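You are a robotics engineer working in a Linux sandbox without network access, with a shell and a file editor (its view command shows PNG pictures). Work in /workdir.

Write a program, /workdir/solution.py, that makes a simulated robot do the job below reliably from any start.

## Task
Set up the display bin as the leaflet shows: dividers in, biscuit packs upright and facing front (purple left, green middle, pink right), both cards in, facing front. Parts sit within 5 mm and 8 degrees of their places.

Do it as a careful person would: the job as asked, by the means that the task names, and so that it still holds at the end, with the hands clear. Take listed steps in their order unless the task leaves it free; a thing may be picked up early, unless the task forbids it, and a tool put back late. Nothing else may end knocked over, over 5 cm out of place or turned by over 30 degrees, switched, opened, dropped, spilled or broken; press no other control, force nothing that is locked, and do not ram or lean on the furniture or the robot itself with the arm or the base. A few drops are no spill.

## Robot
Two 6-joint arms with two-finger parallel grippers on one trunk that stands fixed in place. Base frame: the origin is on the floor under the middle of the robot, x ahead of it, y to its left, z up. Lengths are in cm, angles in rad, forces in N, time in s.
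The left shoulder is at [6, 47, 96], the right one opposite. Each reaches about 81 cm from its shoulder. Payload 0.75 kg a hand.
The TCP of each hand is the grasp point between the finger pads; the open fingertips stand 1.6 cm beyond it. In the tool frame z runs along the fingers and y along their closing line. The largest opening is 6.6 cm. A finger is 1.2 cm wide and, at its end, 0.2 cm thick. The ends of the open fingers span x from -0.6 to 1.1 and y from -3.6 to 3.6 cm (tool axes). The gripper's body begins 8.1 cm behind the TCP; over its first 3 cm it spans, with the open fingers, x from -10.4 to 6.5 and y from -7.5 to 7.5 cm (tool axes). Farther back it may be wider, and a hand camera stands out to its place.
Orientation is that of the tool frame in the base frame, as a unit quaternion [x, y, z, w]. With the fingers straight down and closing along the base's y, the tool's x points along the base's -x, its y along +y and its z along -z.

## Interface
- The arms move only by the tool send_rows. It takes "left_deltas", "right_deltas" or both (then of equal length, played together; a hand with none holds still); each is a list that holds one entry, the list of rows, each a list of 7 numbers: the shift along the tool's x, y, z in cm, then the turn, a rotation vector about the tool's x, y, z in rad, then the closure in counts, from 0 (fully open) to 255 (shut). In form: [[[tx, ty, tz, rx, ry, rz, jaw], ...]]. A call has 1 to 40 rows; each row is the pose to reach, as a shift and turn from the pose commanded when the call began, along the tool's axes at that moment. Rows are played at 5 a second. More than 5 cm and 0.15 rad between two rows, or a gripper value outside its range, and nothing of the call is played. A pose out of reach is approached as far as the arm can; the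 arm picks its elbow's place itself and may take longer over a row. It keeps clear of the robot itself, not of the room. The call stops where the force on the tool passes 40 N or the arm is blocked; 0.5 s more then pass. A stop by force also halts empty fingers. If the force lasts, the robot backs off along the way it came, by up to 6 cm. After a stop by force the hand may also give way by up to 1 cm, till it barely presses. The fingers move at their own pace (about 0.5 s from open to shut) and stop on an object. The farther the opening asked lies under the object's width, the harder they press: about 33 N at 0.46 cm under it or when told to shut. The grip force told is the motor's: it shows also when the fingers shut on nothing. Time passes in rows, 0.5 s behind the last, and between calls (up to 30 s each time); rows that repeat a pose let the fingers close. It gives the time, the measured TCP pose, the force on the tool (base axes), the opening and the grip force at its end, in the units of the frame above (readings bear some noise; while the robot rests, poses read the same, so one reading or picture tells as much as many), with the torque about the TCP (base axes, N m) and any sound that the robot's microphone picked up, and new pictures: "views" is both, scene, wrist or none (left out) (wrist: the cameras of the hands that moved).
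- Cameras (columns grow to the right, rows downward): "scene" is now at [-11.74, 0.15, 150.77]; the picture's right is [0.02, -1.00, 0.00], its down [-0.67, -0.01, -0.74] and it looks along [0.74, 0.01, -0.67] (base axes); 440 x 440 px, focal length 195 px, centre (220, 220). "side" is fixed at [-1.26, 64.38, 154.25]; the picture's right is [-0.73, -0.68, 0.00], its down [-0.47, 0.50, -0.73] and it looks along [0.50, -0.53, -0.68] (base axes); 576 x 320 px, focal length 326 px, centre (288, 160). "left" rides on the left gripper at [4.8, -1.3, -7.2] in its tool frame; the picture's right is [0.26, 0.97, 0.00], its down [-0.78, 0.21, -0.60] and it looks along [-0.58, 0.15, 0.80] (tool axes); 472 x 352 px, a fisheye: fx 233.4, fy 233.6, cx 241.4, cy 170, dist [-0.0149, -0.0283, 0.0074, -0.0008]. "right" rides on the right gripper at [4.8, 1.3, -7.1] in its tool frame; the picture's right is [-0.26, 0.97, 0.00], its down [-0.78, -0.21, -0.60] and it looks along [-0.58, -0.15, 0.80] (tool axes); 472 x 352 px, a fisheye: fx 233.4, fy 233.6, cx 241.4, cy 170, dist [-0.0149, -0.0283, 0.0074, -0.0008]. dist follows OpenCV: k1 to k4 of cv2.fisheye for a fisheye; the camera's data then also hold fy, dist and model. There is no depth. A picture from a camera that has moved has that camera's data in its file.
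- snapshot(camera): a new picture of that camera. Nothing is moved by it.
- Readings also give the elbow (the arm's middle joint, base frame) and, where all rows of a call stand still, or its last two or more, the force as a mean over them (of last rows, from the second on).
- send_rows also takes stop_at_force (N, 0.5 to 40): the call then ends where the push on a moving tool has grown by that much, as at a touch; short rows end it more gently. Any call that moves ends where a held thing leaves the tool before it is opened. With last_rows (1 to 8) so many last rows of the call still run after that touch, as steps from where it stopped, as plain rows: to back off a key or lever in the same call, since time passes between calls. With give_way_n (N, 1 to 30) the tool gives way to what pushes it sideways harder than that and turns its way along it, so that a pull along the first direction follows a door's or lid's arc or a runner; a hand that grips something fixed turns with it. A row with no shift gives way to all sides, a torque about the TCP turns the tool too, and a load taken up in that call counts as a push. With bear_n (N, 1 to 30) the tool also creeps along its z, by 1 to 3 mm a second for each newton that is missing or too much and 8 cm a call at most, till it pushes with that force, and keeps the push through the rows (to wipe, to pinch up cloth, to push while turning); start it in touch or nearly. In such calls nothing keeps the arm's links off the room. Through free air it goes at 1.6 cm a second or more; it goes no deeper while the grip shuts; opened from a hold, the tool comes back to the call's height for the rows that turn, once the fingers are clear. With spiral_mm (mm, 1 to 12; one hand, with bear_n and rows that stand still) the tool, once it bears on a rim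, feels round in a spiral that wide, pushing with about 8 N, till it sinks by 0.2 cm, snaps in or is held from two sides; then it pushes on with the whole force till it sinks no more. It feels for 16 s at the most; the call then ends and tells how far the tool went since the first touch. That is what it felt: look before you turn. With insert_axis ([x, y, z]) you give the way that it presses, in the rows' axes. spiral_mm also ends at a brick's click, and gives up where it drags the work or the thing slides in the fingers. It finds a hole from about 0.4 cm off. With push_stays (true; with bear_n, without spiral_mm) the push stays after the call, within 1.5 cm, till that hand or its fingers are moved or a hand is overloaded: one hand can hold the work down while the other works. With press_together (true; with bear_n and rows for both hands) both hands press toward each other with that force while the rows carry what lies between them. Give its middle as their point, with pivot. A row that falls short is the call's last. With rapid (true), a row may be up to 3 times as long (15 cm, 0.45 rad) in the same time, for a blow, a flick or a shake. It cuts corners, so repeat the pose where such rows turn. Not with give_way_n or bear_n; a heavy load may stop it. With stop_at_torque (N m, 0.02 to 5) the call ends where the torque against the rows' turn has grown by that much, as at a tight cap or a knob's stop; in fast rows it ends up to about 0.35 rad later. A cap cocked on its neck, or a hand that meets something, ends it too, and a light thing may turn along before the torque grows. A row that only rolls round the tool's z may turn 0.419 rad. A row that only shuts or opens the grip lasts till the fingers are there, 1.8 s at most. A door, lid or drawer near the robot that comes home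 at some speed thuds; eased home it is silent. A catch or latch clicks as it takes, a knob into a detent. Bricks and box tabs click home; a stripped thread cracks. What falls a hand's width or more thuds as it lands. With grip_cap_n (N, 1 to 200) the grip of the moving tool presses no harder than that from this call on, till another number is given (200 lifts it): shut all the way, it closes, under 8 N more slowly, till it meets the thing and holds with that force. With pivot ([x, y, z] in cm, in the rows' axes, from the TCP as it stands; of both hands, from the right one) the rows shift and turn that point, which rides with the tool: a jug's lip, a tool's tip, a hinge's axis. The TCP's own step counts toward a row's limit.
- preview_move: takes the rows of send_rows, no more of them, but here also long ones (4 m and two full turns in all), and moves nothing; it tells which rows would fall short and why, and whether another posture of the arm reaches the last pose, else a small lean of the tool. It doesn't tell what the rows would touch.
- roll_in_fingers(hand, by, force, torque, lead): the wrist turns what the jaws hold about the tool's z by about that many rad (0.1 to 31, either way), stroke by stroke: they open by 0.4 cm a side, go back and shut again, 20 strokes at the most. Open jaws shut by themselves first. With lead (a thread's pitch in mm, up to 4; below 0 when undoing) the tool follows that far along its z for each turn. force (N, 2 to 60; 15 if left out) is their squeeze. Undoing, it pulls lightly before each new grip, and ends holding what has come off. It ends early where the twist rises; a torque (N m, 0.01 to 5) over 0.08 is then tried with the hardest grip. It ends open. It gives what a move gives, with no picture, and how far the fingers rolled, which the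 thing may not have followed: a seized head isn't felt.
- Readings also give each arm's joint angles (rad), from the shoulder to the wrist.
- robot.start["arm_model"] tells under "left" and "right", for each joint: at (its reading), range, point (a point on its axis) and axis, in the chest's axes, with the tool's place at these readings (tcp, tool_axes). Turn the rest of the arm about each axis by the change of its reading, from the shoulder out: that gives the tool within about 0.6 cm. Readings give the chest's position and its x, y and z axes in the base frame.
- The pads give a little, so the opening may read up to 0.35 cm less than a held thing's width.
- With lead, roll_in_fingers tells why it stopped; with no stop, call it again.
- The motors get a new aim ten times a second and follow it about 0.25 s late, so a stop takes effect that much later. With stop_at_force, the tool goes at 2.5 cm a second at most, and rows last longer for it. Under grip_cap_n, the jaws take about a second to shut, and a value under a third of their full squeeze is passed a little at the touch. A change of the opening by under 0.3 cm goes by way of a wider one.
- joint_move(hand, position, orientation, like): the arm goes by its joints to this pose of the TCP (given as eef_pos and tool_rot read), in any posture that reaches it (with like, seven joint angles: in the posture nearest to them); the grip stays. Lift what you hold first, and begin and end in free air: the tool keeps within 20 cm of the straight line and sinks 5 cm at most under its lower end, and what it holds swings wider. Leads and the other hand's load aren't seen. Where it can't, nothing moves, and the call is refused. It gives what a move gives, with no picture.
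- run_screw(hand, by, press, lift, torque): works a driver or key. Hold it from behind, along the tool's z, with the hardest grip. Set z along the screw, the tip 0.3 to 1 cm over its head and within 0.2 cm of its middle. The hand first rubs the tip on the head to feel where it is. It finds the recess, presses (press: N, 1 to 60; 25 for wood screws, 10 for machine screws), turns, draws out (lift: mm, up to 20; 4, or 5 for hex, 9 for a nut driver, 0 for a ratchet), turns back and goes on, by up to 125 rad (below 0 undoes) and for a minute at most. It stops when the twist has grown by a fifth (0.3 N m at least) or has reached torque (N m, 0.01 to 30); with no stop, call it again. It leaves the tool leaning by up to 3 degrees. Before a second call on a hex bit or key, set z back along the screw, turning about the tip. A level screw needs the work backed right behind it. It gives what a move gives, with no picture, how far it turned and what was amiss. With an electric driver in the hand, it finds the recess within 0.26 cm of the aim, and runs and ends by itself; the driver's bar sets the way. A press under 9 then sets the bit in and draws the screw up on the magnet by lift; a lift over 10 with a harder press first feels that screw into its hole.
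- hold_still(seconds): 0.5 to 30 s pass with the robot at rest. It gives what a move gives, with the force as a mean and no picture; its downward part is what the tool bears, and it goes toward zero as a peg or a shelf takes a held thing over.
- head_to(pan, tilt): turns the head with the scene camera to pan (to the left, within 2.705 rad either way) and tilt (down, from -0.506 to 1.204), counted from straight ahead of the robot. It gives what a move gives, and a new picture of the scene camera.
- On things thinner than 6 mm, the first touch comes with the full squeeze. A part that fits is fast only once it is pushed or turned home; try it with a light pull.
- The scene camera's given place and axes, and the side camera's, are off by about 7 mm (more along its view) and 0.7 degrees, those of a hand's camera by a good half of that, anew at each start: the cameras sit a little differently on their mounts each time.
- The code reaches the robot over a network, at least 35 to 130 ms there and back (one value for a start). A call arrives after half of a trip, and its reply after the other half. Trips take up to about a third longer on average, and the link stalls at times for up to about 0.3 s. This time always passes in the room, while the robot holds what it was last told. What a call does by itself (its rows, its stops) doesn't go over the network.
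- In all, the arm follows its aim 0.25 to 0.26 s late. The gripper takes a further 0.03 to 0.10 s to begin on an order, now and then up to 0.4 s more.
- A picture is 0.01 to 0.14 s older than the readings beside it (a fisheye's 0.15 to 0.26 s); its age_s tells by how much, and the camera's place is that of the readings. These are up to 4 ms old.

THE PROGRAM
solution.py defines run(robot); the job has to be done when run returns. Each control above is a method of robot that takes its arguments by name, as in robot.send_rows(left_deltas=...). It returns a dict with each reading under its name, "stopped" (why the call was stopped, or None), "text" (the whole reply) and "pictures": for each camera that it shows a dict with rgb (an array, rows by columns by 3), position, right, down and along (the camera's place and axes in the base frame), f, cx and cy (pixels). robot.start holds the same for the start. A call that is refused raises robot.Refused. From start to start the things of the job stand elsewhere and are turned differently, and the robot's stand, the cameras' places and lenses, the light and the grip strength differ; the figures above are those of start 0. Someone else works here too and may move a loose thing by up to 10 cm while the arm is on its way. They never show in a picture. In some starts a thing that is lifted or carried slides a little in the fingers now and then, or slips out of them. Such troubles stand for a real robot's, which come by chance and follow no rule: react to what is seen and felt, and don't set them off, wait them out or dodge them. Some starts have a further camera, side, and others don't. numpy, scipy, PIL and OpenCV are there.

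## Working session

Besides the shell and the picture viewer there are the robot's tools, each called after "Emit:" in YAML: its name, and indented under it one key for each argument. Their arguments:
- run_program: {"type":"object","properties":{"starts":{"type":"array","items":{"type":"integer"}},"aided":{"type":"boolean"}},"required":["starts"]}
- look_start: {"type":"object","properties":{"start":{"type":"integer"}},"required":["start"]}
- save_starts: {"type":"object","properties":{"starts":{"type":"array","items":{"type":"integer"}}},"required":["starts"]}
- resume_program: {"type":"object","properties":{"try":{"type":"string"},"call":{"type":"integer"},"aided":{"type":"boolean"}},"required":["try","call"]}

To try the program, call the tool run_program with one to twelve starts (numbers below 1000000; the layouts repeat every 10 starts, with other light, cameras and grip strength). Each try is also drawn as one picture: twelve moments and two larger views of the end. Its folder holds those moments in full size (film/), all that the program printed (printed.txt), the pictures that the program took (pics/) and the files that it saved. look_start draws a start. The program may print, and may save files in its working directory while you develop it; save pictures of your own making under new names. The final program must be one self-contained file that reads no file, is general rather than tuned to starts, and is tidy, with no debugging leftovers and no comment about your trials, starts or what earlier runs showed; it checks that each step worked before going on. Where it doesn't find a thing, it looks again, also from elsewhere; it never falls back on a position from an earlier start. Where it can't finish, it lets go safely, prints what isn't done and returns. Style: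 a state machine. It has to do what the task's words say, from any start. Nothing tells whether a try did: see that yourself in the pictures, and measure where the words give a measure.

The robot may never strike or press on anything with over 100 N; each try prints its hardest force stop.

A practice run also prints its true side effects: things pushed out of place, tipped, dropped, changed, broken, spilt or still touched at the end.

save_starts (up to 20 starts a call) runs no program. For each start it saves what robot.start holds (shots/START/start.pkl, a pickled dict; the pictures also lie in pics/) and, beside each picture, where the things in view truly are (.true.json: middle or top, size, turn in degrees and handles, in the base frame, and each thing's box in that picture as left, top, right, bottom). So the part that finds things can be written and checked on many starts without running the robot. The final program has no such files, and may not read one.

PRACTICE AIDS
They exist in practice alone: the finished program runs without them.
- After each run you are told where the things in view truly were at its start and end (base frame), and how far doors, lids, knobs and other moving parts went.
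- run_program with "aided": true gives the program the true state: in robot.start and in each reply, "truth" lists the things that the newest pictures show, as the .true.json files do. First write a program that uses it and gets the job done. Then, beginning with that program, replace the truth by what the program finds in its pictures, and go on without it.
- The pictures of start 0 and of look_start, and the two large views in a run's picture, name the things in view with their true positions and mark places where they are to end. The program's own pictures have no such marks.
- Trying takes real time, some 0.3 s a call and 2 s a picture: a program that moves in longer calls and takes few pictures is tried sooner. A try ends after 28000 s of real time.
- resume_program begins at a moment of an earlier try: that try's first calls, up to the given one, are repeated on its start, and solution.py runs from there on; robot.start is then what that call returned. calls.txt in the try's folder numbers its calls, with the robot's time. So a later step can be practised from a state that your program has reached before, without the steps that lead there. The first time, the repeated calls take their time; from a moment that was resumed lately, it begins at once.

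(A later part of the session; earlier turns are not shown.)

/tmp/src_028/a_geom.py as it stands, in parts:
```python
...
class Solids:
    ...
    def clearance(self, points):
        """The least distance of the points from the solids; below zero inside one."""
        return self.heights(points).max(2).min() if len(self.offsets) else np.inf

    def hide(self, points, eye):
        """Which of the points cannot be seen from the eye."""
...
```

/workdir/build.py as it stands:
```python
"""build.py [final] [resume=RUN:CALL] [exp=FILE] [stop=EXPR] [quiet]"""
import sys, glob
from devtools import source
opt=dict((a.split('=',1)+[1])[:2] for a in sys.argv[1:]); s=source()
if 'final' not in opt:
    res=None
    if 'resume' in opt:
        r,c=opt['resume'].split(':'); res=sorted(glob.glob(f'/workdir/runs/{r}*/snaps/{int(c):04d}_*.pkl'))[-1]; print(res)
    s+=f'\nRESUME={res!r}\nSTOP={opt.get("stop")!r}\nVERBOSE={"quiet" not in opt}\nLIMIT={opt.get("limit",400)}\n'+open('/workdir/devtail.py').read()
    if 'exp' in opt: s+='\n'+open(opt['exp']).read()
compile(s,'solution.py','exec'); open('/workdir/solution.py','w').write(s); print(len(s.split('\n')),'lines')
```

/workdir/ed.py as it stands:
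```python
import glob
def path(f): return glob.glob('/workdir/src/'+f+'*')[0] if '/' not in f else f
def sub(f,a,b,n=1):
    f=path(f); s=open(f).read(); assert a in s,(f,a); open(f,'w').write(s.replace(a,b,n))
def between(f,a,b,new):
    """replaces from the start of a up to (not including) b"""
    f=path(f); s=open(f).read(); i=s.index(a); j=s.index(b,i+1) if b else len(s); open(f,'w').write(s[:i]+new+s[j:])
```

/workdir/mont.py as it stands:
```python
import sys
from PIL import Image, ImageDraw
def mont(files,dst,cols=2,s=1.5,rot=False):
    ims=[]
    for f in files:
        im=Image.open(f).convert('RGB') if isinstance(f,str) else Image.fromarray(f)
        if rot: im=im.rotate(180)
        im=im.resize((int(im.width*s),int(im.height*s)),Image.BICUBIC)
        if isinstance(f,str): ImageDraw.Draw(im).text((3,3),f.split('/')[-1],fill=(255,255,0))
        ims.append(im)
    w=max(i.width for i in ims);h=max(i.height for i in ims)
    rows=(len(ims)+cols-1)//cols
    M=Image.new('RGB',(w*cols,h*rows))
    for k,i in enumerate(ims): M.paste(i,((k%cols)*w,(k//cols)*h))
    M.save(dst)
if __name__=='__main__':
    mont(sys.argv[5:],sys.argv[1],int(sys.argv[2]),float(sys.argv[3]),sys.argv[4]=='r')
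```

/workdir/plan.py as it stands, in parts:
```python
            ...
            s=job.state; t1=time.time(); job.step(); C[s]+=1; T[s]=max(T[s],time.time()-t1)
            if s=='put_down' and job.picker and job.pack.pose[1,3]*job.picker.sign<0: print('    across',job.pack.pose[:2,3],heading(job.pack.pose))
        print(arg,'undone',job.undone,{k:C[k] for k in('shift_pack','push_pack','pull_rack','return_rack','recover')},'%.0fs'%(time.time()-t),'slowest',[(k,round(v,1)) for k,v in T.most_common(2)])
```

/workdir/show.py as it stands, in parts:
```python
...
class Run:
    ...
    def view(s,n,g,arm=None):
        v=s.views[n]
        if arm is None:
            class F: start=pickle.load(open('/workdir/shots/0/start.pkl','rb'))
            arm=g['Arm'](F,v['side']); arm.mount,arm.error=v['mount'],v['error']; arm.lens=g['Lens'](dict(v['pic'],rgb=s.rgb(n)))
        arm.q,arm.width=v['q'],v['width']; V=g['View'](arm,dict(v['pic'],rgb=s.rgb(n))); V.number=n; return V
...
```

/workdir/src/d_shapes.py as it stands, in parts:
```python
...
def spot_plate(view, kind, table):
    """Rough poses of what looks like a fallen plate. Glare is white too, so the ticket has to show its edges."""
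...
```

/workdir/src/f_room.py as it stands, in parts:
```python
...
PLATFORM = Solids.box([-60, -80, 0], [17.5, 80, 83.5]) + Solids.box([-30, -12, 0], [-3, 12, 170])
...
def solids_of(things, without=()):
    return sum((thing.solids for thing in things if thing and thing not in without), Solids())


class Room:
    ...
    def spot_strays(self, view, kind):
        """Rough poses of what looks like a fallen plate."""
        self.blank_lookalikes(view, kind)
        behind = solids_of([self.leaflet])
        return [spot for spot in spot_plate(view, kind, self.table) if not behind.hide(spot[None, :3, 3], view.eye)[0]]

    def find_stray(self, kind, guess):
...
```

```bash
cd /workdir; cat tr.py show.py | head -70; sed -n '/^def tint/,/^def spot_bin/p' src/d_shapes.py; sed -n '/^class View/,/^class Fit/p' src/c_vision.py
```

```text
"""tr.py RUN lo hi : goals, misses and forces of the moves"""
from show import *
g={}; load_src(g); globals().update({k:v for k,v in g.items() if k[0]!='_'})
def moves(name,lo,hi):
    r=Run(name); c=max(int(os.path.basename(f)[:4]) for f in glob.glob(r.dir+'/snaps/*') if int(os.path.basename(f)[:4])<=lo); job=r.job(c,g)
    for n,side,fn,before,goal,way,q,cmd,held in r.log['notes']:
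        if lo<=n<=hi:
            arm=getattr(job.room,side); rep=r.calls[n][3]; P=arm.true_pose(goal)
            print(n,side[0],fn[:3],P[:3,3].round(1),'tilt %.0f'%np.degrees(np.arccos(-P[2,2])),'miss',(arm.true_pose(q)-P)[:3,3],'F',rep[side+'_wrist_force'],'w',rep[side+'_width'],'q2 %.3f q3 %.2f'%(goal[1],goal[2]))
    return r,job
if __name__=='__main__': moves(sys.argv[1],int(sys.argv[2]),int(sys.argv[3]))
"""show.py RUN out cols scale n1 n2 ... (call numbers of snapshots, ranges a-b allowed) [raw] [crop=x0,y0,x1,y1]"""
from devtools import *
from PIL import Image
from mont import mont
class Run:
    def __init__(s,name):
        s.dir=sorted(glob.glob(f'/workdir/runs/{name}*'))[0]; s.log=pickle.load(open(s.dir+'/log.pkl','rb')); s.files=None
        s.views={v['n']:v for v in s.log['views']}; s.calls={c[0]:c for c in s.log['calls']}
    def rgb(s,n):
        v=s.views[n]; F=sorted(glob.glob(f"{s.dir}/pics/*_{v['side']}.png"),key=lambda f:int(os.path.basename(f).split('_')[0]))
        mine=[w['n'] for w in s.log['views'] if w['side']==v['side']]; k=mine.index(n)-len(mine)
        for f in ([F[k]] if -k<=len(F) else [])+F:
            a=np.asarray(Image.open(f).convert('RGB'))
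            if int(a.astype(np.int64).sum())==v['sum']: return a
    def view(s,n,g,arm=None):
        v=s.views[n]
        if arm is None:
            class F: start=pickle.load(open('/workdir/shots/0/start.pkl','rb'))
            arm=g['Arm'](F,v['side']); arm.mount,arm.error=v['mount'],v['error']; arm.lens=g['Lens'](dict(v['pic'],rgb=s.rgb(n)))
        arm.q,arm.width=v['q'],v['width']; V=g['View'](arm,dict(v['pic'],rgb=s.rgb(n))); V.number=n; return V
    def states(s,name=''): return sorted((int(os.path.basename(f)[:4]),os.path.basename(f)[5:-4]) for f in glob.glob(s.dir+f'/snaps/*{name}*'))
    def job(s,call,g,robot=None,state='*'):
        f=sorted(glob.glob(f'{s.dir}/snaps/{call:04d}_{state}.pkl'))[-1] if call>=0 else sorted(glob.glob(f'{s.dir}/snaps/*.pkl'))[-1]
        class U(pickle.Unpickler):
            def persistent_load(u,p): return robot if p=='robot' else None if p=='none' else g['PLACES'][p] if isinstance(p,int) else g[p]
        job=U(open(f,'rb')).load()[1]
        vars(job.room).setdefault("strays", []); vars(job.room).setdefault("brink", None); vars(job).setdefault("failed_passes", 0)
        for t in [*job.room.parts, job.room.bin, job.room.rack, job.room.leaflet, job.room.left.held, job.room.right.held]:
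            if t and not hasattr(t, "way_round_known"): t.way_round_known, t.rest = True, g['Thing'](t.kind, None).rest
        if "pack" in vars(job): job.part = vars(job).pop("pack")
        return job
    def painted(s,n,sc,raw=False,crop=None):
        im=cv2.resize((255*(s.rgb(n)/255.)**.8).astype(np.uint8),None,fx=sc,fy=sc,interpolation=cv2.INTER_CUBIC); best={}
        for f in s.log['fits']:
            if f['n']==n and f['uv'] is not None:
                key=(f['kind'],) if f['kind'] in('bin','group') else (f['kind'],*np.round(f['pose'][:3,3]/3))
                if key not in best or f['hits']>=best[key]['hits']: best[key]=f
        if not raw:
            for f in best.values():
                for a in f['uv'].astype(float): cv2.circle(im,tuple(((a+.5)*sc*16-8).astype(int)),13,(0,255,255) if f['score']>.7 else (255,0,0),-1,cv2.LINE_AA,4)
        im=np.ascontiguousarray(im[::-1,::-1])
        if crop: im=np.ascontiguousarray(im[int(crop[1]*sc):int(crop[3]*sc),int(crop[0]*sc):int(crop[2]*sc)])
        cv2.putText(im,'%d%s '%(n,s.views[n]['side'][0])+' '.join('%s%.2f/%d'%(f['kind'][:2],f['score'],f['count']) for f in best.values()),(3,14),0,.45,(255,255,0),1,cv2.LINE_AA)
        return im
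if __name__=='__main__':
    r=Run(sys.argv[1]); N=[]; crop=None
    for a in sys.argv[5:]:
        if a.startswith('crop='): crop=[int(x) for x in a[5:].split(',')]
        elif a!='raw': lo,hi=(a.split('-')*2)[:2]; N+=[n for n in r.views if int(lo)<=n<=int(hi)]
    print(N); mont([r.painted(n,float(sys.argv[4]),'raw' in sys.argv,crop) for n in N],f'/workdir/v/{sys.argv[2]}.png',int(sys.argv[3]),1)
def tint(kind, rgb):
    """One of the mixes of colours, whatever the brightness."""
    return KINDS[kind](*cv2.split(rgb / (rgb.sum(2, keepdims=True) + 1) + 1e-4))


def spot_bin(view, table):
class View:
    """A picture of a hand's camera, with the arm's state when it was taken."""

    def __init__(self, arm, picture):
        self.arm, self.lens, self.q, self.width = arm, arm.lens, arm.q, arm.width
        self.rgb = cv2.GaussianBlur(np.asarray(picture["rgb"], np.float32), (0, 0), 0.8) + 6
        self.maps = {}
        self.refresh()

    def refresh(self):
        """Takes over the arm's newest calibration."""
        self.pose = self.arm.true_pose(self.q) @ self.arm.mount
        self.free = self.lens.free(self.arm.mount, self.width)

    @property
    def eye(self):
        return self.pose[:3, 3]

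    def map(self, kind):
        if kind not in self.maps:
            self.maps[kind] = KINDS[kind](*cv2.split(self.rgb))
        return self.maps[kind]

    def pixels(self, points):
        return self.lens.project(carry(inv(self.pose), points))

    def blank(self, points):
        """Leaves out the part of the picture that these points span."""
        if carry(inv(self.pose), points)[:, 2].min() > 0:
            hull = cv2.convexHull(self.pixels(points).round().astype(np.int32))
            cv2.polylines(cv2.fillConvexPoly(self.free, hull, 0), [hull], True, 0, 7)

    def match(self, edges, reach, free):
        """Seeks edges (in the camera's frame) across their direction, up to reach pixels away.

        Returns the normal of the plane of sight through each edge found, a weight for it,
        and which edges lie in the free part of the picture.
        """
        uv = self.lens.project(edges.points)
        tangent = unit(self.lens.project(edges.points + 0.01 * edges.along) - uv)
        normal = tangent[:, ::-1] * [-1, 1]
        inside = ((self.lens.project(edges.points + 0.01 * edges.inward) - uv) * normal).sum(1)
        normal *= np.where(inside > 0, -1, 1)[:, None]
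        steps = np.arange(-reach - 1, reach + 1.01, 0.5)
        across = uv[:, None] + steps[:, None] * normal[:, None]
        probes = across[:, :, None] + np.array([-1.5, 0, 1.5])[:, None] * tangent[:, None, None]
        profile = np.zeros(across.shape[:2])
        for kind in set(edges.kinds):
            profile[edges.kinds == kind] = sample(self.map(kind), probes[edges.kinds == kind]).mean(2)
        fall, steps = profile[:, :-4] - profile[:, 4:], steps[2:-2]
        peak = (fall[:, 1:-1] >= fall[:, :-2]) & (fall[:, 1:-1] > fall[:, 2:]) & (sample(free, across[:, 3:-3]) > 0.99)
        merit = np.where(peak, fall[:, 1:-1] * np.exp(-(steps[1:-1] / reach) ** 2), -1)
        row, best = np.arange(len(uv)), merit.argmax(1)
        a, b, c = (fall[row, best + i] for i in range(3))
        offset = steps[best + 1] + 0.5 * np.clip(0.5 * (a - c) / np.minimum(a - 2 * b + c, -1e-9), -1, 1)
        found = uv + offset[:, None] * normal
        seen = sample(free, uv) > 0.99
        planes = unit(np.cross(self.lens.rays(found - tangent), self.lens.rays(found + tangent)))
        return planes, np.clip(b / 0.25, 0, 1) * (merit[row, best] > 0.03) * seen, seen


class Fit:
```

```bash
cd /workdir; python show.py 026_start1 a 2 1 73 76 91 94 raw 2>&1 | tail -3
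```

```text
[73, 76, 91, 94]
```

View /workdir/v/a.png

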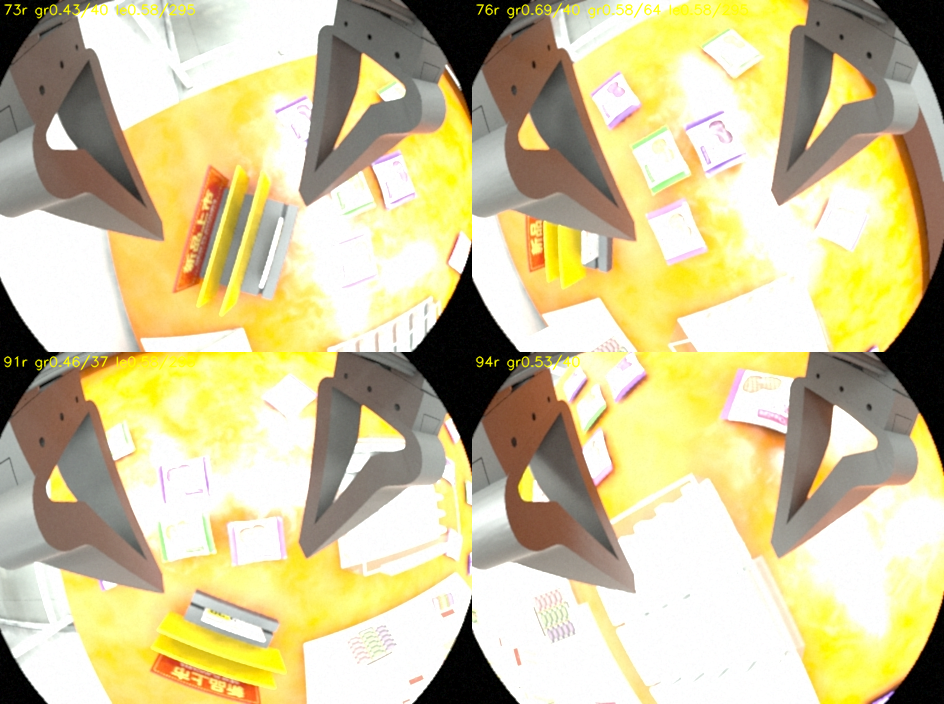

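```bash
cd /workdir; python - <<'E'
from ed import *
sub('f',"""        behind = solids_of([self.leaflet])
        return [spot for spot in spot_plate(view, kind, self.table) if not behind.hide(spot[None, :3, 3], view.eye)[0]]""",
"""        behind = solids_of([self.leaflet])
        return [spot for spot in spot_plate(view, kind, self.table)
                if PLATFORM.clearance(spot[None, :3, 3]) > 2.5 and not behind.hide(spot[None, :3, 3], view.eye)[0]]""")
E
sed -i "s/job.pack.pose/job.part.pose/g; s/'push_pack'/'push_part'/" plan.py
(timeout 560 python plan.py 0 4 5 9 > /tmp/p1.txt 2>&1 &) ; timeout 560 python plan.py 1 2 8 > /tmp/p2.txt 2>&1; sleep 45; cat /tmp/p1.txt /tmp/p2.txt; cat devtail.py; cat exp_mess.py exp_g.py
```

```text
1 undone [] {'shift_pack': 4, 'push_part': 2, 'pull_rack': 0, 'return_rack': 0, 'recover': 0} 28s slowest [('push_part', 2.6), ('insert', 1.6)]
2 undone [] {'shift_pack': 4, 'push_part': 2, 'pull_rack': 4, 'return_rack': 3, 'recover': 0} 35s slowest [('insert', 3.1), ('push_part', 2.7)]
8 undone [] {'shift_pack': 6, 'push_part': 2, 'pull_rack': 4, 'return_rack': 3, 'recover': 0} 35s slowest [('push_part', 2.8), ('insert', 1.4)]


# ================================================================ development wrapper
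import io, os, pickle, sys, time, traceback, types
np.set_printoptions(precision=2, suppress=True, linewidth=190)
LOG = {"calls": [], "views": [], "fits": [], "notes": [], "base": 0, "parent": None}


_print, TRACE = print, open("trace.txt", "w")


def print(*a, **k):
    _print(*a, file=TRACE, flush=True)
    text = " ".join(map(str, a))
    if not text.startswith(("==", "  ", "placed")) or (VERBOSE and not text.startswith("==")): _print(*a)


class Recorder:
    def __init__(self, robot):
        self._r, self.start, self.Refused, self.count, self.time = robot, robot.start, robot.Refused, 0, 0

    def __getattr__(self, name):
        def call(**kw):
            self.count += 1
            try:
                reply = getattr(self._r, name)(**kw)
            except self.Refused as e:
                print("REFUSED", self.count, name, e)
                raise
            self.last = reply
            self.time = reply.get("time", self.time)
            LOG["calls"].append((self.count, name, kw, {k: v for k, v in reply.items() if k != "pictures"}))
            extra = [l for l in reply.get("text", "").split("\n") if any(w in l for w in ("sound", "reach", "heard", "thud", "click"))]
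            if reply.get("stopped") or extra:
                print("  [call %d]" % self.count, reply.get("stopped"), extra)
            return reply
        return call


class _P(pickle.Pickler):
    def persistent_id(self, o):
        if isinstance(o, Recorder): return "robot"
        if isinstance(o, type) and globals().get(o.__name__) is o and o.__module__ == Job.__module__: return o.__name__
        if isinstance(o, View): return "none"
        if isinstance(o, Place): return PLACES.index(o)


def _load(path, robot):
    class U(pickle.Unpickler):
        def persistent_load(self, p): return robot if p == "robot" else None if p == "none" else PLACES[p] if isinstance(p, int) else globals()[p]
    count, job = U(open(path, "rb")).load()
    keep, globals()["Room"] = Room, lambda r: job.room
    for k, v in vars(Job(robot)).items(): vars(job).setdefault(k, v)
    globals()["Room"] = keep
    vars(job.room).setdefault("strays", []); vars(job.room).setdefault("brink", None)
    for t in [*job.room.parts, job.room.bin, job.room.rack, job.room.leaflet, job.room.left.held, job.room.right.held]:
        if t and not hasattr(t, "way_round_known"): t.way_round_known, t.rest = True, Thing(t.kind, None).rest
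    if "pack" in vars(job): job.part = vars(job).pop("pack")
    job.troubles, job.rounds, job.calibrated = Counter(), Counter(), True
    return count, job


def snap(job):
    os.makedirs("snaps", exist_ok=True)
    R = job.room.robot
    with open("snaps/%04d_%s.pkl" % (R.count, job.state), "wb") as f: _P(f).dump((R.count, job))


_vi, _fi = View.__init__, Fit.__init__


def _view(self, arm, picture):
    _vi(self, arm, picture)
    self.number = arm.robot.count if isinstance(arm.robot, Recorder) else -1
    LOG["views"].append(dict(n=self.number, side=arm.side, q=arm.q, width=arm.width, mount=arm.mount, error=arm.error, pose=self.pose,
                             sum=int(np.asarray(picture["rgb"], np.int64).sum()), pic={k: v for k, v in picture.items() if k != "rgb"}))


def _fit(self, shape, views, guess, sigma, reaches=(8, 5, 3, 2.5), screens=(), own=False):
    _fi(self, shape, views, guess, sigma, reaches, screens, own)
    name = next((k for k, v in SHAPES.items() if v is shape), "group")
    for v, sc in itertools.zip_longest(views, screens):
        if not own:
            uv = v.pixels(carry(self.pose, self.sight(shape, v, 2, sc, own)[0])).astype(np.float16) if self.score > 0.3 else None
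            LOG["fits"].append(dict(n=getattr(v, "number", -1), kind=name, guess=guess, pose=self.pose, camera=v.pose, score=self.score,
                                    count=self.count, hits=self.hits, sigma=self.sigma, uv=uv))


_send = Arm.send


def _logged(self, aims, **options):
    before = self.q
    done = _send(self, aims, **options)
    LOG["notes"].append((self.robot.count, self.side, sys._getframe(1).f_code.co_name, before, self.goal, self.way, self.q, self.solve(self.aim), self.held and self.held.kind))
    return done


def report(job):
    room = job.room
    print("  table %.2f" % room.table, "offsets", [np.degrees(a.error[:6] * ERROR_SIZES[:6]).round(1) for a in room.arms])
    for t in (room.bin, room.rack):
        if t: print("  ", t.kind, t.pose[:2, 3], "%.1f" % heading(t.pose))
    print("  ", len(room.packs), "packs:", "; ".join("%s %.1f %.1f %.0f c%d" % (p.kind[:2], *p.pose[:2, 3], heading(p.pose), p.credit) for p in room.packs))


def run(robot):
    View.__init__, Fit.__init__, Arm.send = _view, _fit, _logged
    R = Recorder(robot)
    t0 = time.time()
    job = None
    try:
        if RESUME:
            R.count, job = _load(RESUME, R)
            LOG["base"], LOG["parent"] = R.count, RESUME
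        else:
            LOG["start"] = {k: v for k, v in robot.start.items() if k != "pictures"}
            job = Job(R)
        if "experiment" in globals():
            experiment(job)
        else:
            while job.state and not (STOP and eval(STOP)) and R.count - LOG["base"] < LIMIT:
                snap(job)
                print("==", R.count, job.state, "t=%.0f" % R.time)
                job.step()
    except Exception:
        print("".join(traceback.format_exc().splitlines(True)[-7:]))
    if job:
        snap(job)
        report(job)
    print("calls", R.count, "pictures", len(LOG["views"]), "robot time", R.time, "real %.0f" % (time.time() - t0), "cpu %.0f" % time.process_time())
    pickle.dump(LOG, open("log.pkl", "wb"))
def X_fetch(job, kind, pack=None):
    room, work = job.room, job.work
    opts = []
    for p in ([pack] if pack else room.packs):
        if p.kind == kind and not getattr(p, "used", 0):
            arm = room.nearer(p.pose)
            spare, grip = handiest(arm, p.pose, passing_grips(arm), room.clutter([p]))
            opts.append((spare, p, arm, grip))
    spare, p, arm, grip = max(opts, key=lambda o: o[0])
    p.used = 1
    work.pick_pack(arm, p, grip)
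    taker = room.other(arm)
    work.hand_over(arm, *next(work.passes(arm, setting_grips(kind, taker))))
    return taker


def X_plate(job, index):
    room = job.room
    job.work.look_at_rack()
    pose = room.rack.pose @ shift(TIPPING) @ groove(index, lean=TIPPED)
    job.work.pick_plate(room.right, index, max(setting_grips(STOCK[index], room.right), key=lambda g: min(room.right.reserve(pose @ g), 0.3)))
    return room.right


def X_back(job, arm):
    """pictures of the front (to measure) and of the back"""
    room, thing, w = job.room, arm.held, job.room.other(arm)
    room.park(w)
    for side in (1, -1):
        best = None
        for yaw, pitch in grid(range(-180, 180, 15), (-30, -15, 0, 15, 30)):
            P = shift(34, -8 * w.sign, 92) @ turn("z", yaw) @ turn("y", pitch) @ UPRIGHT
            c = side * P[:3, 2] @ unit([-0.5, w.sign, 0.8])
            if arm.reserve(P @ inv(thing.grasp)) > 3 and (best is None or c > best[0]): best = c, P
        room.go(arm, best[1] @ inv(thing.grasp))
        for d in (18, 24)[:1 + (side < 0)]:
            v = room.look_at(w, thing.pose[:3, 3], side * thing.pose[:3, 2] + [0, 0, 0.1], d)
            if side > 0: job.work.measure_grasp(arm, [v], IN_PLANE)
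            LOG.setdefault("backs", []).append((v.number, thing.kind, side, inv(v.pose) @ thing.pose))
        room.park(w)


def X_drop(job, arm, x, y, z, up, tilt=52, want=None):
    """lets a pinched thing fall from a slant; up = +1 face up"""
    room, thing = job.room, arm.held
    best = None
    for yaw, roll in grid(range(-180, 180, 15), range(-60, 61, 15)):
        P = shift(x, y, 0) @ turn("z", yaw) @ turn("x", 90 - up * (90 - tilt)) @ turn("z", roll)
        P = raised(P, room.table + z - carry(P, thing.skin)[:, 2].min())
        H = P @ inv(thing.grasp)
        r = min(arm.reserve(H), arm.reserve(raised(H, 6)), 4, (room.clutter() + room.top).clearance(carry(H, HAND_SKIN)))
        r -= 0.01 * abs(roll) + (0 if want is None else 0.02 * abs(wrap(yaw - want)))
        if best is None or r > best[0]: best = r, H
    print("drop", thing.kind, x, y, "reserve %.1f" % best[0])
    room.go(arm, raised(best[1], 6))
    arm.line(best[1])
    arm.grip(WIDEST)
    arm.held = None
    arm.line(arm.pose @ shift(z=-4))
    arm.line(raised(arm.pose, 4))
    room.park(arm)


def X_tour(job):
    room = job.room
    for arm in room.arms:
        for v in room.tour(arm): pass
        room.park(arm)
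def X_fetch(job, kind, pack=None):
    room, work = job.room, job.work
    opts = []
    for p in ([pack] if pack else room.packs):
        if p.kind == kind and not getattr(p, "used", 0):
            arm = room.nearer(p.pose)
            spare, grip = handiest(arm, p.pose, passing_grips(arm), room.clutter([p]))
            opts.append((spare, p, arm, grip))
    spare, p, arm, grip = max(opts, key=lambda o: o[0])
    p.used = 1
    work.pick_pack(arm, p, grip)
    taker = room.other(arm)
    work.hand_over(arm, *next(work.passes(arm, setting_grips(kind, taker))))
    return taker


def X_plate(job, index):
    room = job.room
    job.work.look_at_rack()
    pose = room.rack.pose @ shift(TIPPING) @ groove(index, lean=TIPPED)
    job.work.pick_plate(room.right, index, max(setting_grips(STOCK[index], room.right), key=lambda g: min(room.right.reserve(pose @ g), 0.3)))
    return room.right


def X_back(job, arm):
    """pictures of the front (to measure) and of the back"""
    room, thing, w = job.room, arm.held, job.room.other(arm)
    room.park(w)
    for side in (1, -1):
        best = None
        for yaw, pitch in grid(range(-180, 180, 15), (-30, -15, 0, 15, 30)):
            P = shift(34, -8 * w.sign, 92) @ turn("z", yaw) @ turn("y", pitch) @ UPRIGHT
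            c = side * P[:3, 2] @ unit([-0.5, w.sign, 0.8])
            if arm.reserve(P @ inv(thing.grasp)) > 3 and (best is None or c > best[0]): best = c, P
        room.go(arm, best[1] @ inv(thing.grasp))
        for d in (18, 24)[:1 + (side < 0)]:
            v = room.look_at(w, thing.pose[:3, 3], side * thing.pose[:3, 2] + [0, 0, 0.1], d)
            if side > 0: job.work.measure_grasp(arm, [v], IN_PLANE)
            LOG.setdefault("backs", []).append((v.number, thing.kind, side, inv(v.pose) @ thing.pose))
        room.park(w)


def X_drop(job, arm, x, y, z, up, tilt=52, want=None):
    """lets a pinched thing fall from a slant; up = +1 face up"""
    room, thing = job.room, arm.held
    best = None
    for yaw, roll in grid(range(-180, 180, 15), range(-60, 61, 15)):
        P = shift(x, y, 0) @ turn("z", yaw) @ turn("x", 90 - up * (90 - tilt)) @ turn("z", roll)
        P = raised(P, room.table + z - carry(P, thing.skin)[:, 2].min())
        H = P @ inv(thing.grasp)
        r = min(arm.reserve(H), arm.reserve(raised(H, 6)), 4, (room.clutter() + room.top).clearance(carry(H, HAND_SKIN)))
        r -= 0.01 * abs(roll) + (0 if want is None else 0.02 * abs(wrap(yaw - want)))
        if best is None or r > best[0]: best = r, H
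    print("drop", thing.kind, x, y, "reserve %.1f" % best[0])
    room.go(arm, raised(best[1], 6))
    arm.line(best[1])
    arm.grip(WIDEST)
    arm.held = None
    arm.line(arm.pose @ shift(z=-4))
    arm.line(raised(arm.pose, 4))
    room.park(arm)


def X_tour(job):
    room = job.room
    for arm in room.arms:
        for v in room.tour(arm): pass
        room.park(arm)


def X_find(job, arm, kind, x, y):
    room = job.room
    views = list(room.views_of(arm, [x, y, room.table], ((-0.7, 0.4, 1), (-0.5, -0.5, 1)), 26))
    G = min((P for v in views for P in spot_plate(v, kind, room.table)), key=lambda P: np.hypot(P[0, 3] - x, P[1, 3] - y))
    fit = room.fit_stray(kind, views, G)
    print(kind, "%.2f/%d" % (fit.score, fit.count), fit.pose[:3, 3], heading(fit.pose), fit.pose[2, :3])
    return Thing(kind, flat(*fit.pose[:2, 3], room.table + 0.15, heading(fit.pose)))


def X_edge(job, arm, plate, force):
    room, work = job.room, job.work
    spare, grip = handiest(arm, plate.lying, [side_grip(s, t, 0, 0.3) for t in (0, 10, 20, 30) for s in (1, -1)], room.clutter())
    arm.opening = WIDEST
    room.go(arm, raised(plate.lying @ grip, 6))
    fit = Fit(plate_shape(plate.kind), [room.look(arm)], plate.pose, spread([1, 1, .05], [.2, .2, 5]), (9, 6, 4, 3))
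    print("spare %.1f" % spare, "%.2f/%d" % (fit.score, fit.count), to_six(inv(plate.pose) @ fit.pose) * [10, 10, 10, 57, 57, 57])
    plate.pose = fit.pose
    goal = plate.lying @ grip
    work.straddle(arm, plate, goal)
    print("at", to_six(inv(goal) @ arm.pose) * [10, 10, 10, 57, 57, 57])
    print("width", arm.grip(0, force), room.robot.last[arm.side + "_gripper_force"])
    work.hold(arm, plate)
    arm.line(raised(goal, 6))
    print("lifted", arm.width, room.robot.last[arm.side + "_gripper_force"])
    room.look(arm)
    room.look_at(room.other(arm), plate.pose[:3, 3], (-0.5, 0.8, 0.5), 22)
    room.park(room.other(arm))
    arm.line(raised(goal, 0.3))
    arm.grip(WIDEST)
    arm.held = None
    arm.line(raised(goal, 6))


def experiment(job):
    room = job.room
    report(job)
    if room.stock.get(0):
        for index, (x, y, up) in ((0, (27, -22, 1)), (1, (25, 0, 1))):
            arm = X_plate(job, index)
            X_drop(job, arm, x, y, 0.5, up, want=(0, 90)[index])
        job.state = "dropped"; snap(job)
    for kind, x, y in (("ticket", 27, -22), ("divider", 25, 0)):
        X_edge(job, room.right, X_find(job, room.right, kind, x, y), FORCE)
        room.park(room.right)


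FORCE = 200
```

```bash
cd /workdir; cat /tmp/p1.txt; ls runs/026_start17/snaps | sed -n 1,40p | tr '\n' ' '; python build.py resume=026_start17:179 limit=260
```

```text
0 undone [] {'shift_pack': 7, 'push_part': 2, 'pull_rack': 4, 'return_rack': 3, 'recover': 0} 41s slowest [('insert', 4.3), ('push_part', 2.8)]
4 undone [] {'shift_pack': 5, 'push_part': 2, 'pull_rack': 2, 'return_rack': 2, 'recover': 0} 36s slowest [('push_part', 3.0), ('insert', 2.9)]
5 undone [] {'shift_pack': 7, 'push_part': 1, 'pull_rack': 3, 'return_rack': 2, 'recover': 0} 37s slowest [('insert', 3.9), ('push_part', 2.5)]
9 undone [] {'shift_pack': 4, 'push_part': 2, 'pull_rack': 2, 'return_rack': 2, 'recover': 0} 34s slowest [('insert', 3.6), ('push_part', 2.8)]
0000_calibrate.pkl 0000_choose.pkl 0032_survey.pkl 0103_choose.pkl 0103_shift_pack.pkl 0111_put_down.pkl 0117_choose.pkl 0117_pull_bin.pkl 0136_choose.pkl 0136_take_plate.pkl 0139_pull_rack.pkl 0139_shift_pack.pkl 0149_put_down.pkl 0156_choose.pkl 0156_take_plate.pkl 0160_pull_rack.pkl 0165_choose.pkl 0165_take_plate.pkl 0177_insert.pkl 0179_recover.pkl 0181_choose.pkl 0181_take_plate.pkl 0193_insert.pkl 0236_choose.pkl 0236_take_plate.pkl 0239_recover.pkl 0241_choose.pkl 0241_take_plate.pkl 0244_recover.pkl 0246_choose.pkl 0246_take_plate.pkl 0249_recover.pkl 0251_choose.pkl 0251_take_plate.pkl 0254_recover.pkl 0256_choose.pkl 0256_take_plate.pkl 0259_recover.pkl 0261_choose.pkl 0261_take_plate.pkl /workdir/runs/026_start17/snaps/0179_recover.pkl
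2774 lines
```

Emit:
resume_program:
  try: "026_start17"
  call: 179

```text
start 17: the program ran to its end; ended at 288 s after 2 calls; force stops 0; side effects: none; picture: runs/030_start17/film.png
truly, at the start (base frame, cm): bin divider middle [75.6, -31.4, 77.6], turned -121.0 degrees; bin divider middle [78.2, -33.0, 77.6], turned -121.0 degrees; price ticket middle [72.9, -29.8, 77.0], turned -121.0 degrees; header card middle [80.8, -34.6, 78.2], turned -121.0 degrees; blueberry biscuit pack middle [57.6, -46.6, 75.0], turned -60.0 degrees; blueberry biscuit pack middle [38.3, 21.2, 75.0], turned -90.0 degrees; blueberry biscuit pack middle [72.2, 33.8, 75.0], turned -78.0 degrees; blueberry biscuit pack middle [34.7, -31.8, 75.0], turned -119.0 degrees; blueberry biscuit pack middle [48.3, 21.2, 75.0], turned -106.0 degrees; matcha biscuit pack middle [56.9, -33.7, 75.0], turned 81.0 degrees; matcha biscuit pack middle [55.4, 33.2, 75.0], turned -56.0 degrees; matcha biscuit pack middle [39.4, -44.5, 75.0], turned -102.0 degrees; matcha biscuit pack middle [55.0, 45.0, 75.0], turned -91.0 degrees; matcha biscuit pack middle [68.2, 45.7, 75.0], turned -115.0 degrees; strawberry biscuit pack middle [34.9, 32.4, 75.0], turned -73.0 degrees; strawberry biscuit pack middle [32.0, -15.1, 75.0], turned -87.0 degrees
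truly, at the end (base frame, cm): bin divider middle [63.2, -7.3, 74.1], turned -136.0 degrees; bin divider middle [73.2, -32.6, 77.6], turned -132.0 degrees; price ticket middle [68.8, -28.7, 77.0], turned -132.0 degrees; header card middle [75.4, -34.6, 78.2], turned -132.0 degrees; blueberry biscuit pack middle [57.6, -46.6, 75.0], turned -60.0 degrees; blueberry biscuit pack middle [38.3, 21.2, 75.0], turned -90.0 degrees; blueberry biscuit pack middle [72.2, 33.8, 75.0], turned -78.0 degrees; blueberry biscuit pack middle [34.7, -31.8, 75.0], turned -119.0 degrees; blueberry biscuit pack middle [48.3, 21.2, 75.0], turned -106.0 degrees; matcha biscuit pack middle [41.3, -22.1, 75.0], turned -91.0 degrees; matcha biscuit pack middle [55.4, 33.2, 75.0], turned -56.0 degrees; matcha biscuit pack middle [39.4, -44.5, 75.0], turned -102.0 degrees; matcha biscuit pack middle [55.0, 45.0, 75.0], turned -91.0 degrees; matcha biscuit pack middle [68.2, 45.7, 75.0], turned -115.0 degrees; strawberry biscuit pack middle [34.9, 32.4, 75.0], turned -73.0 degrees; strawberry biscuit pack middle [27.4, -21.9, 75.0], turned 0.0 degrees
  File "solution.py", line 2265, in step
    self.state = getattr(self, self.state)()
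                 ~~~~~~~~~~~~~~~~~~~~~~~~~^^
  File "solution.py", line 2359, in choose
    if room.bin_in_doubt:
       ^^^^^^^^^^^^^^^^^
AttributeError: 'Room' object has no attribute 'bin_in_doubt'

  table 74.12 offsets [array([ 1.8, -0.1,  0.3, -4.6,  3.8,  2.2]), array([ 0.7, -0.2,  0.2, -0.4, -0.6, -2.5])]
   bin [42.88  0.13] -2.1
   rack [ 71.74 -31.32] -41.6
   15 packs: pu 71.2 34.3 -77 c2; gr 67.0 46.1 -114 c2; pi 58.9 22.6 -107 c2; pi 33.9 32.4 -73 c2; pu 37.4 21.3 -89 c2; pu 47.5 21.4 -105 c2; gr 54.4 33.4 -56 c2; pi 45.1 46.1 -67 c2; pu 34.5 -31.7 -118 c2; gr 53.8 45.2 -90 c2; pi 58.6 -19.4 -66 c2; pu 57.5 -46.2 -59 c2; gr 39.3 -44.3 -101 c2; pi 27.0 -21.9 0 c2; gr 41.0 -22.0 -90 c2
calls 181 pictures 0 robot time 287.8 real 1 cpu 1
```

```bash
cd /workdir; sed -i 's/vars(job.room).setdefault("strays", \[\]); /vars(job.room).setdefault("bin_in_doubt", False); vars(job.room).setdefault("strays", []); /' devtail.py show.py; python build.py resume=026_start17:179 limit=260
```

```text
/workdir/runs/026_start17/snaps/0179_recover.pkl
2774 lines
```

Emit:
resume_program:
  try: "026_start17"
  call: 179

```text
start 17: the program ran to its end; ended at 797 s after 266 calls; force stops 0; side effects: w blueberry4 is still touched; picture: runs/031_start17/film.png
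truly, at the start (base frame, cm): bin divider middle [75.6, -31.4, 77.6], turned -121.0 degrees; bin divider middle [78.2, -33.0, 77.6], turned -121.0 degrees; price ticket middle [72.9, -29.8, 77.0], turned -121.0 degrees; header card middle [80.8, -34.6, 78.2], turned -121.0 degrees; blueberry biscuit pack middle [57.6, -46.6, 75.0], turned -60.0 degrees; blueberry biscuit pack middle [38.3, 21.2, 75.0], turned -90.0 degrees; blueberry biscuit pack middle [72.2, 33.8, 75.0], turned -78.0 degrees; blueberry biscuit pack middle [34.7, -31.8, 75.0], turned -119.0 degrees; blueberry biscuit pack middle [48.3, 21.2, 75.0], turned -106.0 degrees; matcha biscuit pack middle [56.9, -33.7, 75.0], turned 81.0 degrees; matcha biscuit pack middle [55.4, 33.2, 75.0], turned -56.0 degrees; matcha biscuit pack middle [39.4, -44.5, 75.0], turned -102.0 degrees; matcha biscuit pack middle [55.0, 45.0, 75.0], turned -91.0 degrees; matcha biscuit pack middle [68.2, 45.7, 75.0], turned -115.0 degrees; strawberry biscuit pack middle [34.9, 32.4, 75.0], turned -73.0 degrees; strawberry biscuit pack middle [32.0, -15.1, 75.0], turned -87.0 degrees
truly, at the end (base frame, cm): bin divider middle [63.7, -6.1, 74.1], turned -132.0 degrees; bin divider middle [73.2, -32.6, 77.6], turned -132.0 degrees; price ticket middle [68.8, -28.7, 77.0], turned -132.0 degrees; header card middle [75.4, -34.6, 78.2], turned -132.0 degrees; blueberry biscuit pack middle [49.2, 9.0, 77.3], turned -95.0 degrees; blueberry biscuit pack middle [46.1, 9.6, 77.3], turned -95.0 degrees; blueberry biscuit pack middle [72.2, 33.8, 75.0], turned -78.0 degrees; blueberry biscuit pack middle [34.7, -31.8, 75.0], turned -119.0 degrees; blueberry biscuit pack middle [28.1, 0.2, 89.3], turned -91.0 degrees; matcha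 biscuit pack middle [41.3, -22.1, 75.0], turned -91.0 degrees; matcha biscuit pack middle [55.4, 33.2, 75.0], turned -56.0 degrees; matcha biscuit pack middle [39.4, -44.5, 75.0], turned -102.0 degrees; matcha biscuit pack middle [55.0, 45.0, 75.0], turned -91.0 degrees; matcha biscuit pack middle [68.2, 45.7, 75.0], turned -115.0 degrees; strawberry biscuit pack middle [34.9, 32.4, 75.0], turned -73.0 degrees; strawberry biscuit pack middle [27.4, -21.9, 75.0], turned 0.0 degrees
annot be got at
  spare -1.37 right 76
right divider, push_part: a divider part lies where it cannot be got at
  spare -1.37 right 76
right divider, push_part: a divider part lies where it cannot be got at
  spare -1.37 right 76
right divider, push_part: a divider part lies where it cannot be got at
  spare -1.37 right 76
right divider, push_part: a divider part lies where it cannot be got at
  spare -1.37 right 76
right divider, push_part: a divider part lies where it cannot be got at
  spare -1.37 right 76
right divider, push_part: a divider part lies where it cannot be got at
  grasp 1.00/33 [-0.5 -0.5  0.2  0.2 -0.3 -0.6] 5.77
  grasp 1.00/44 [ 0.5 -1.8 -1.8 -0.3 -0.9  0.1] 2.05
  display 0.50/195 [-12.    7.2  -0.8   0.1   0.   -0.8]
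purple pack 5, insert: the bin is not where it was
  grasp 0.96/54 [ 0.3 -0.  -0.2  0.  -0.   0.2] 2.05
  off [-0.21 -4.46  0.7  -0.21 -4.56  1.11]
  grasp 0.96/54 [-0.2  0.4 -0.2  0.  -0.  -0.2] 2.05
  off [ 0.37  1.06 -1.15  0.37  1.11 -1.37]
  grasp 1.00/52 [-0.3 -3.  -0.2  0.  -0.  -4. ] 2.05
placed purple pack 5 0.94/33 [ 0.6  0.  -1.2 -0.6 -0.1  0.2]
  grasp 0.96/30 [1.1 0.3 0.4 0.4 0.3 0. ] 5.75
  grasp 1.00/39 [ 1.   0.4 -0.6 -0.1 -0.   0. ] 2.05
  grasp 1.00/48 [-0.9 -0.  -0.2  0.1  0.  -0.5] 2.05
  grasp 1.00/50 [ 1.   0.1 -0.2  0.  -0.   0.4] 2.05
  grasp 0.97/46 [ 1.6 -1.  -0.2  0.  -0.  -0.5] 2.05
  off [ 1.84 -0.66 -0.39  1.84 -1.12 -0.42]
  grasp 0.95/45 [-0.9  0.9 -0.3  0.  -0.  -4.3] 2.05
purple pack 4, insert: the right hand cannot reach along its way
  grasp 1.00/48 [-1.4  0.4 -0.2  0.1  0.  -0. ] 2.05
  grasp 1.00/48 [ 0.9  1.7 -0.2  0.   0.   0.2] 2.05
  grasp 0.98/47 [ 2.1 -1.3 -0.2  0.  -0.   1.7] 2.05
  off [ 3.32 -1.81 -0.67  3.28  0.56 -0.53]
  grasp 0.97/45 [-0.3  0.2 -0.2  0.  -0.  -2.5] 2.05
placed purple pack 4 0.90/38 [-2.1 -1.3  0.1  0.5 -0.3  0.9]
purple pack 3, take_pack: a pack is not where it was
  grasp 1.00/30 [ 1.3 -0.5  0.2  0.2 -0.   0.7] 5.77
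  grasp 1.00/39 [-0.3 -0.7 -0.9 -0.3  0.4 -0.1] 2.05
  table 74.15 offsets [array([ 1.8,  0.1,  0.3, -4.6,  3.8,  2.1]), array([ 0.7, -0.1,  0.1, -0.4, -0.5, -2.4])]
   bin [41.62  1.22] -4.5
   rack [ 71.74 -31.32] -41.6
   12 packs: pu 71.2 34.3 -77 c2; gr 67.0 46.1 -114 c2; pi 58.9 22.6 -107 c2; pi 33.9 32.4 -72 c2; gr 54.5 33.5 -56 c2; pi 45.2 46.1 -67 c2; pu 34.5 -31.7 -118 c2; gr 53.9 45.2 -91 c2; gr 39.2 -44.3 -101 c2; pi 27.1 -21.8 0 c2; gr 41.0 -22.0 -90 c2; pi 28.9 -42.0 -90 c2
calls 445 pictures 35 robot time 796.6 real 334 cpu 79
```

```bash
cd /workdir; head -60 runs/031_start17/trace.txt | cut -c1-200
```

```text
== 179 recover t=0
== 181 choose t=288
== 181 search t=288
  stray 0.92/188 [62.57 -6.93 74.33] 45 [ 0. -0.  1.] [0.03 0.03 0.04 0.01 0.01 0.  ]
== 191 choose t=304
== 191 take_stray t=304
  spare -1.90 right 76
== 191 push_part t=304
push from [62.6  -6.94] 45 expect [63.55 -5.95] 47
  stray 0.97/187 [63.1  -5.7  74.33] 49 [ 0. -0.  1.] [0.03 0.02 0.04 0.01 0.01 0.  ]
== 201 choose t=329
== 201 take_stray t=329
  spare -1.38 right 76
== 201 push_part t=329
== 201 shift_pack t=329
== 209 put_down t=351
== 215 choose t=363
== 215 take_stray t=363
  spare -1.37 right 76
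== 215 push_part t=363
left divider, push_part: a divider part lies where it cannot be got at
== 215 recover t=363
== 217 choose t=368
== 217 take_stray t=368
  spare -1.37 right 76
== 217 push_part t=368
left divider, push_part: a divider part lies where it cannot be got at
== 217 recover t=368
== 219 choose t=372
== 219 take_stray t=372
  spare -1.37 right 76
== 219 push_part t=372
left divider, push_part: a divider part lies where it cannot be got at
== 219 recover t=372
== 221 choose t=376
== 221 take_stray t=376
  spare -1.37 right 76
== 221 push_part t=376
left divider, push_part: a divider part lies where it cannot be got at
== 221 recover t=376
== 223 choose t=381
== 223 take_stray t=381
  spare -1.37 right 76
== 223 push_part t=381
left divider, push_part: a divider part lies where it cannot be got at
== 223 recover t=381
== 225 choose t=385
== 225 take_stray t=385
  spare -1.37 right 76
== 225 push_part t=385
left divider, push_part: a divider part lies where it cannot be got at
== 225 recover t=385
== 227 choose t=389
== 227 take_stray t=389
  spare -1.37 right 76
== 227 push_part t=389
left divider, push_part: a divider part lies where it cannot be got at
== 227 recover t=389
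== 229 choose t=393
== 229 take_stray t=393
```

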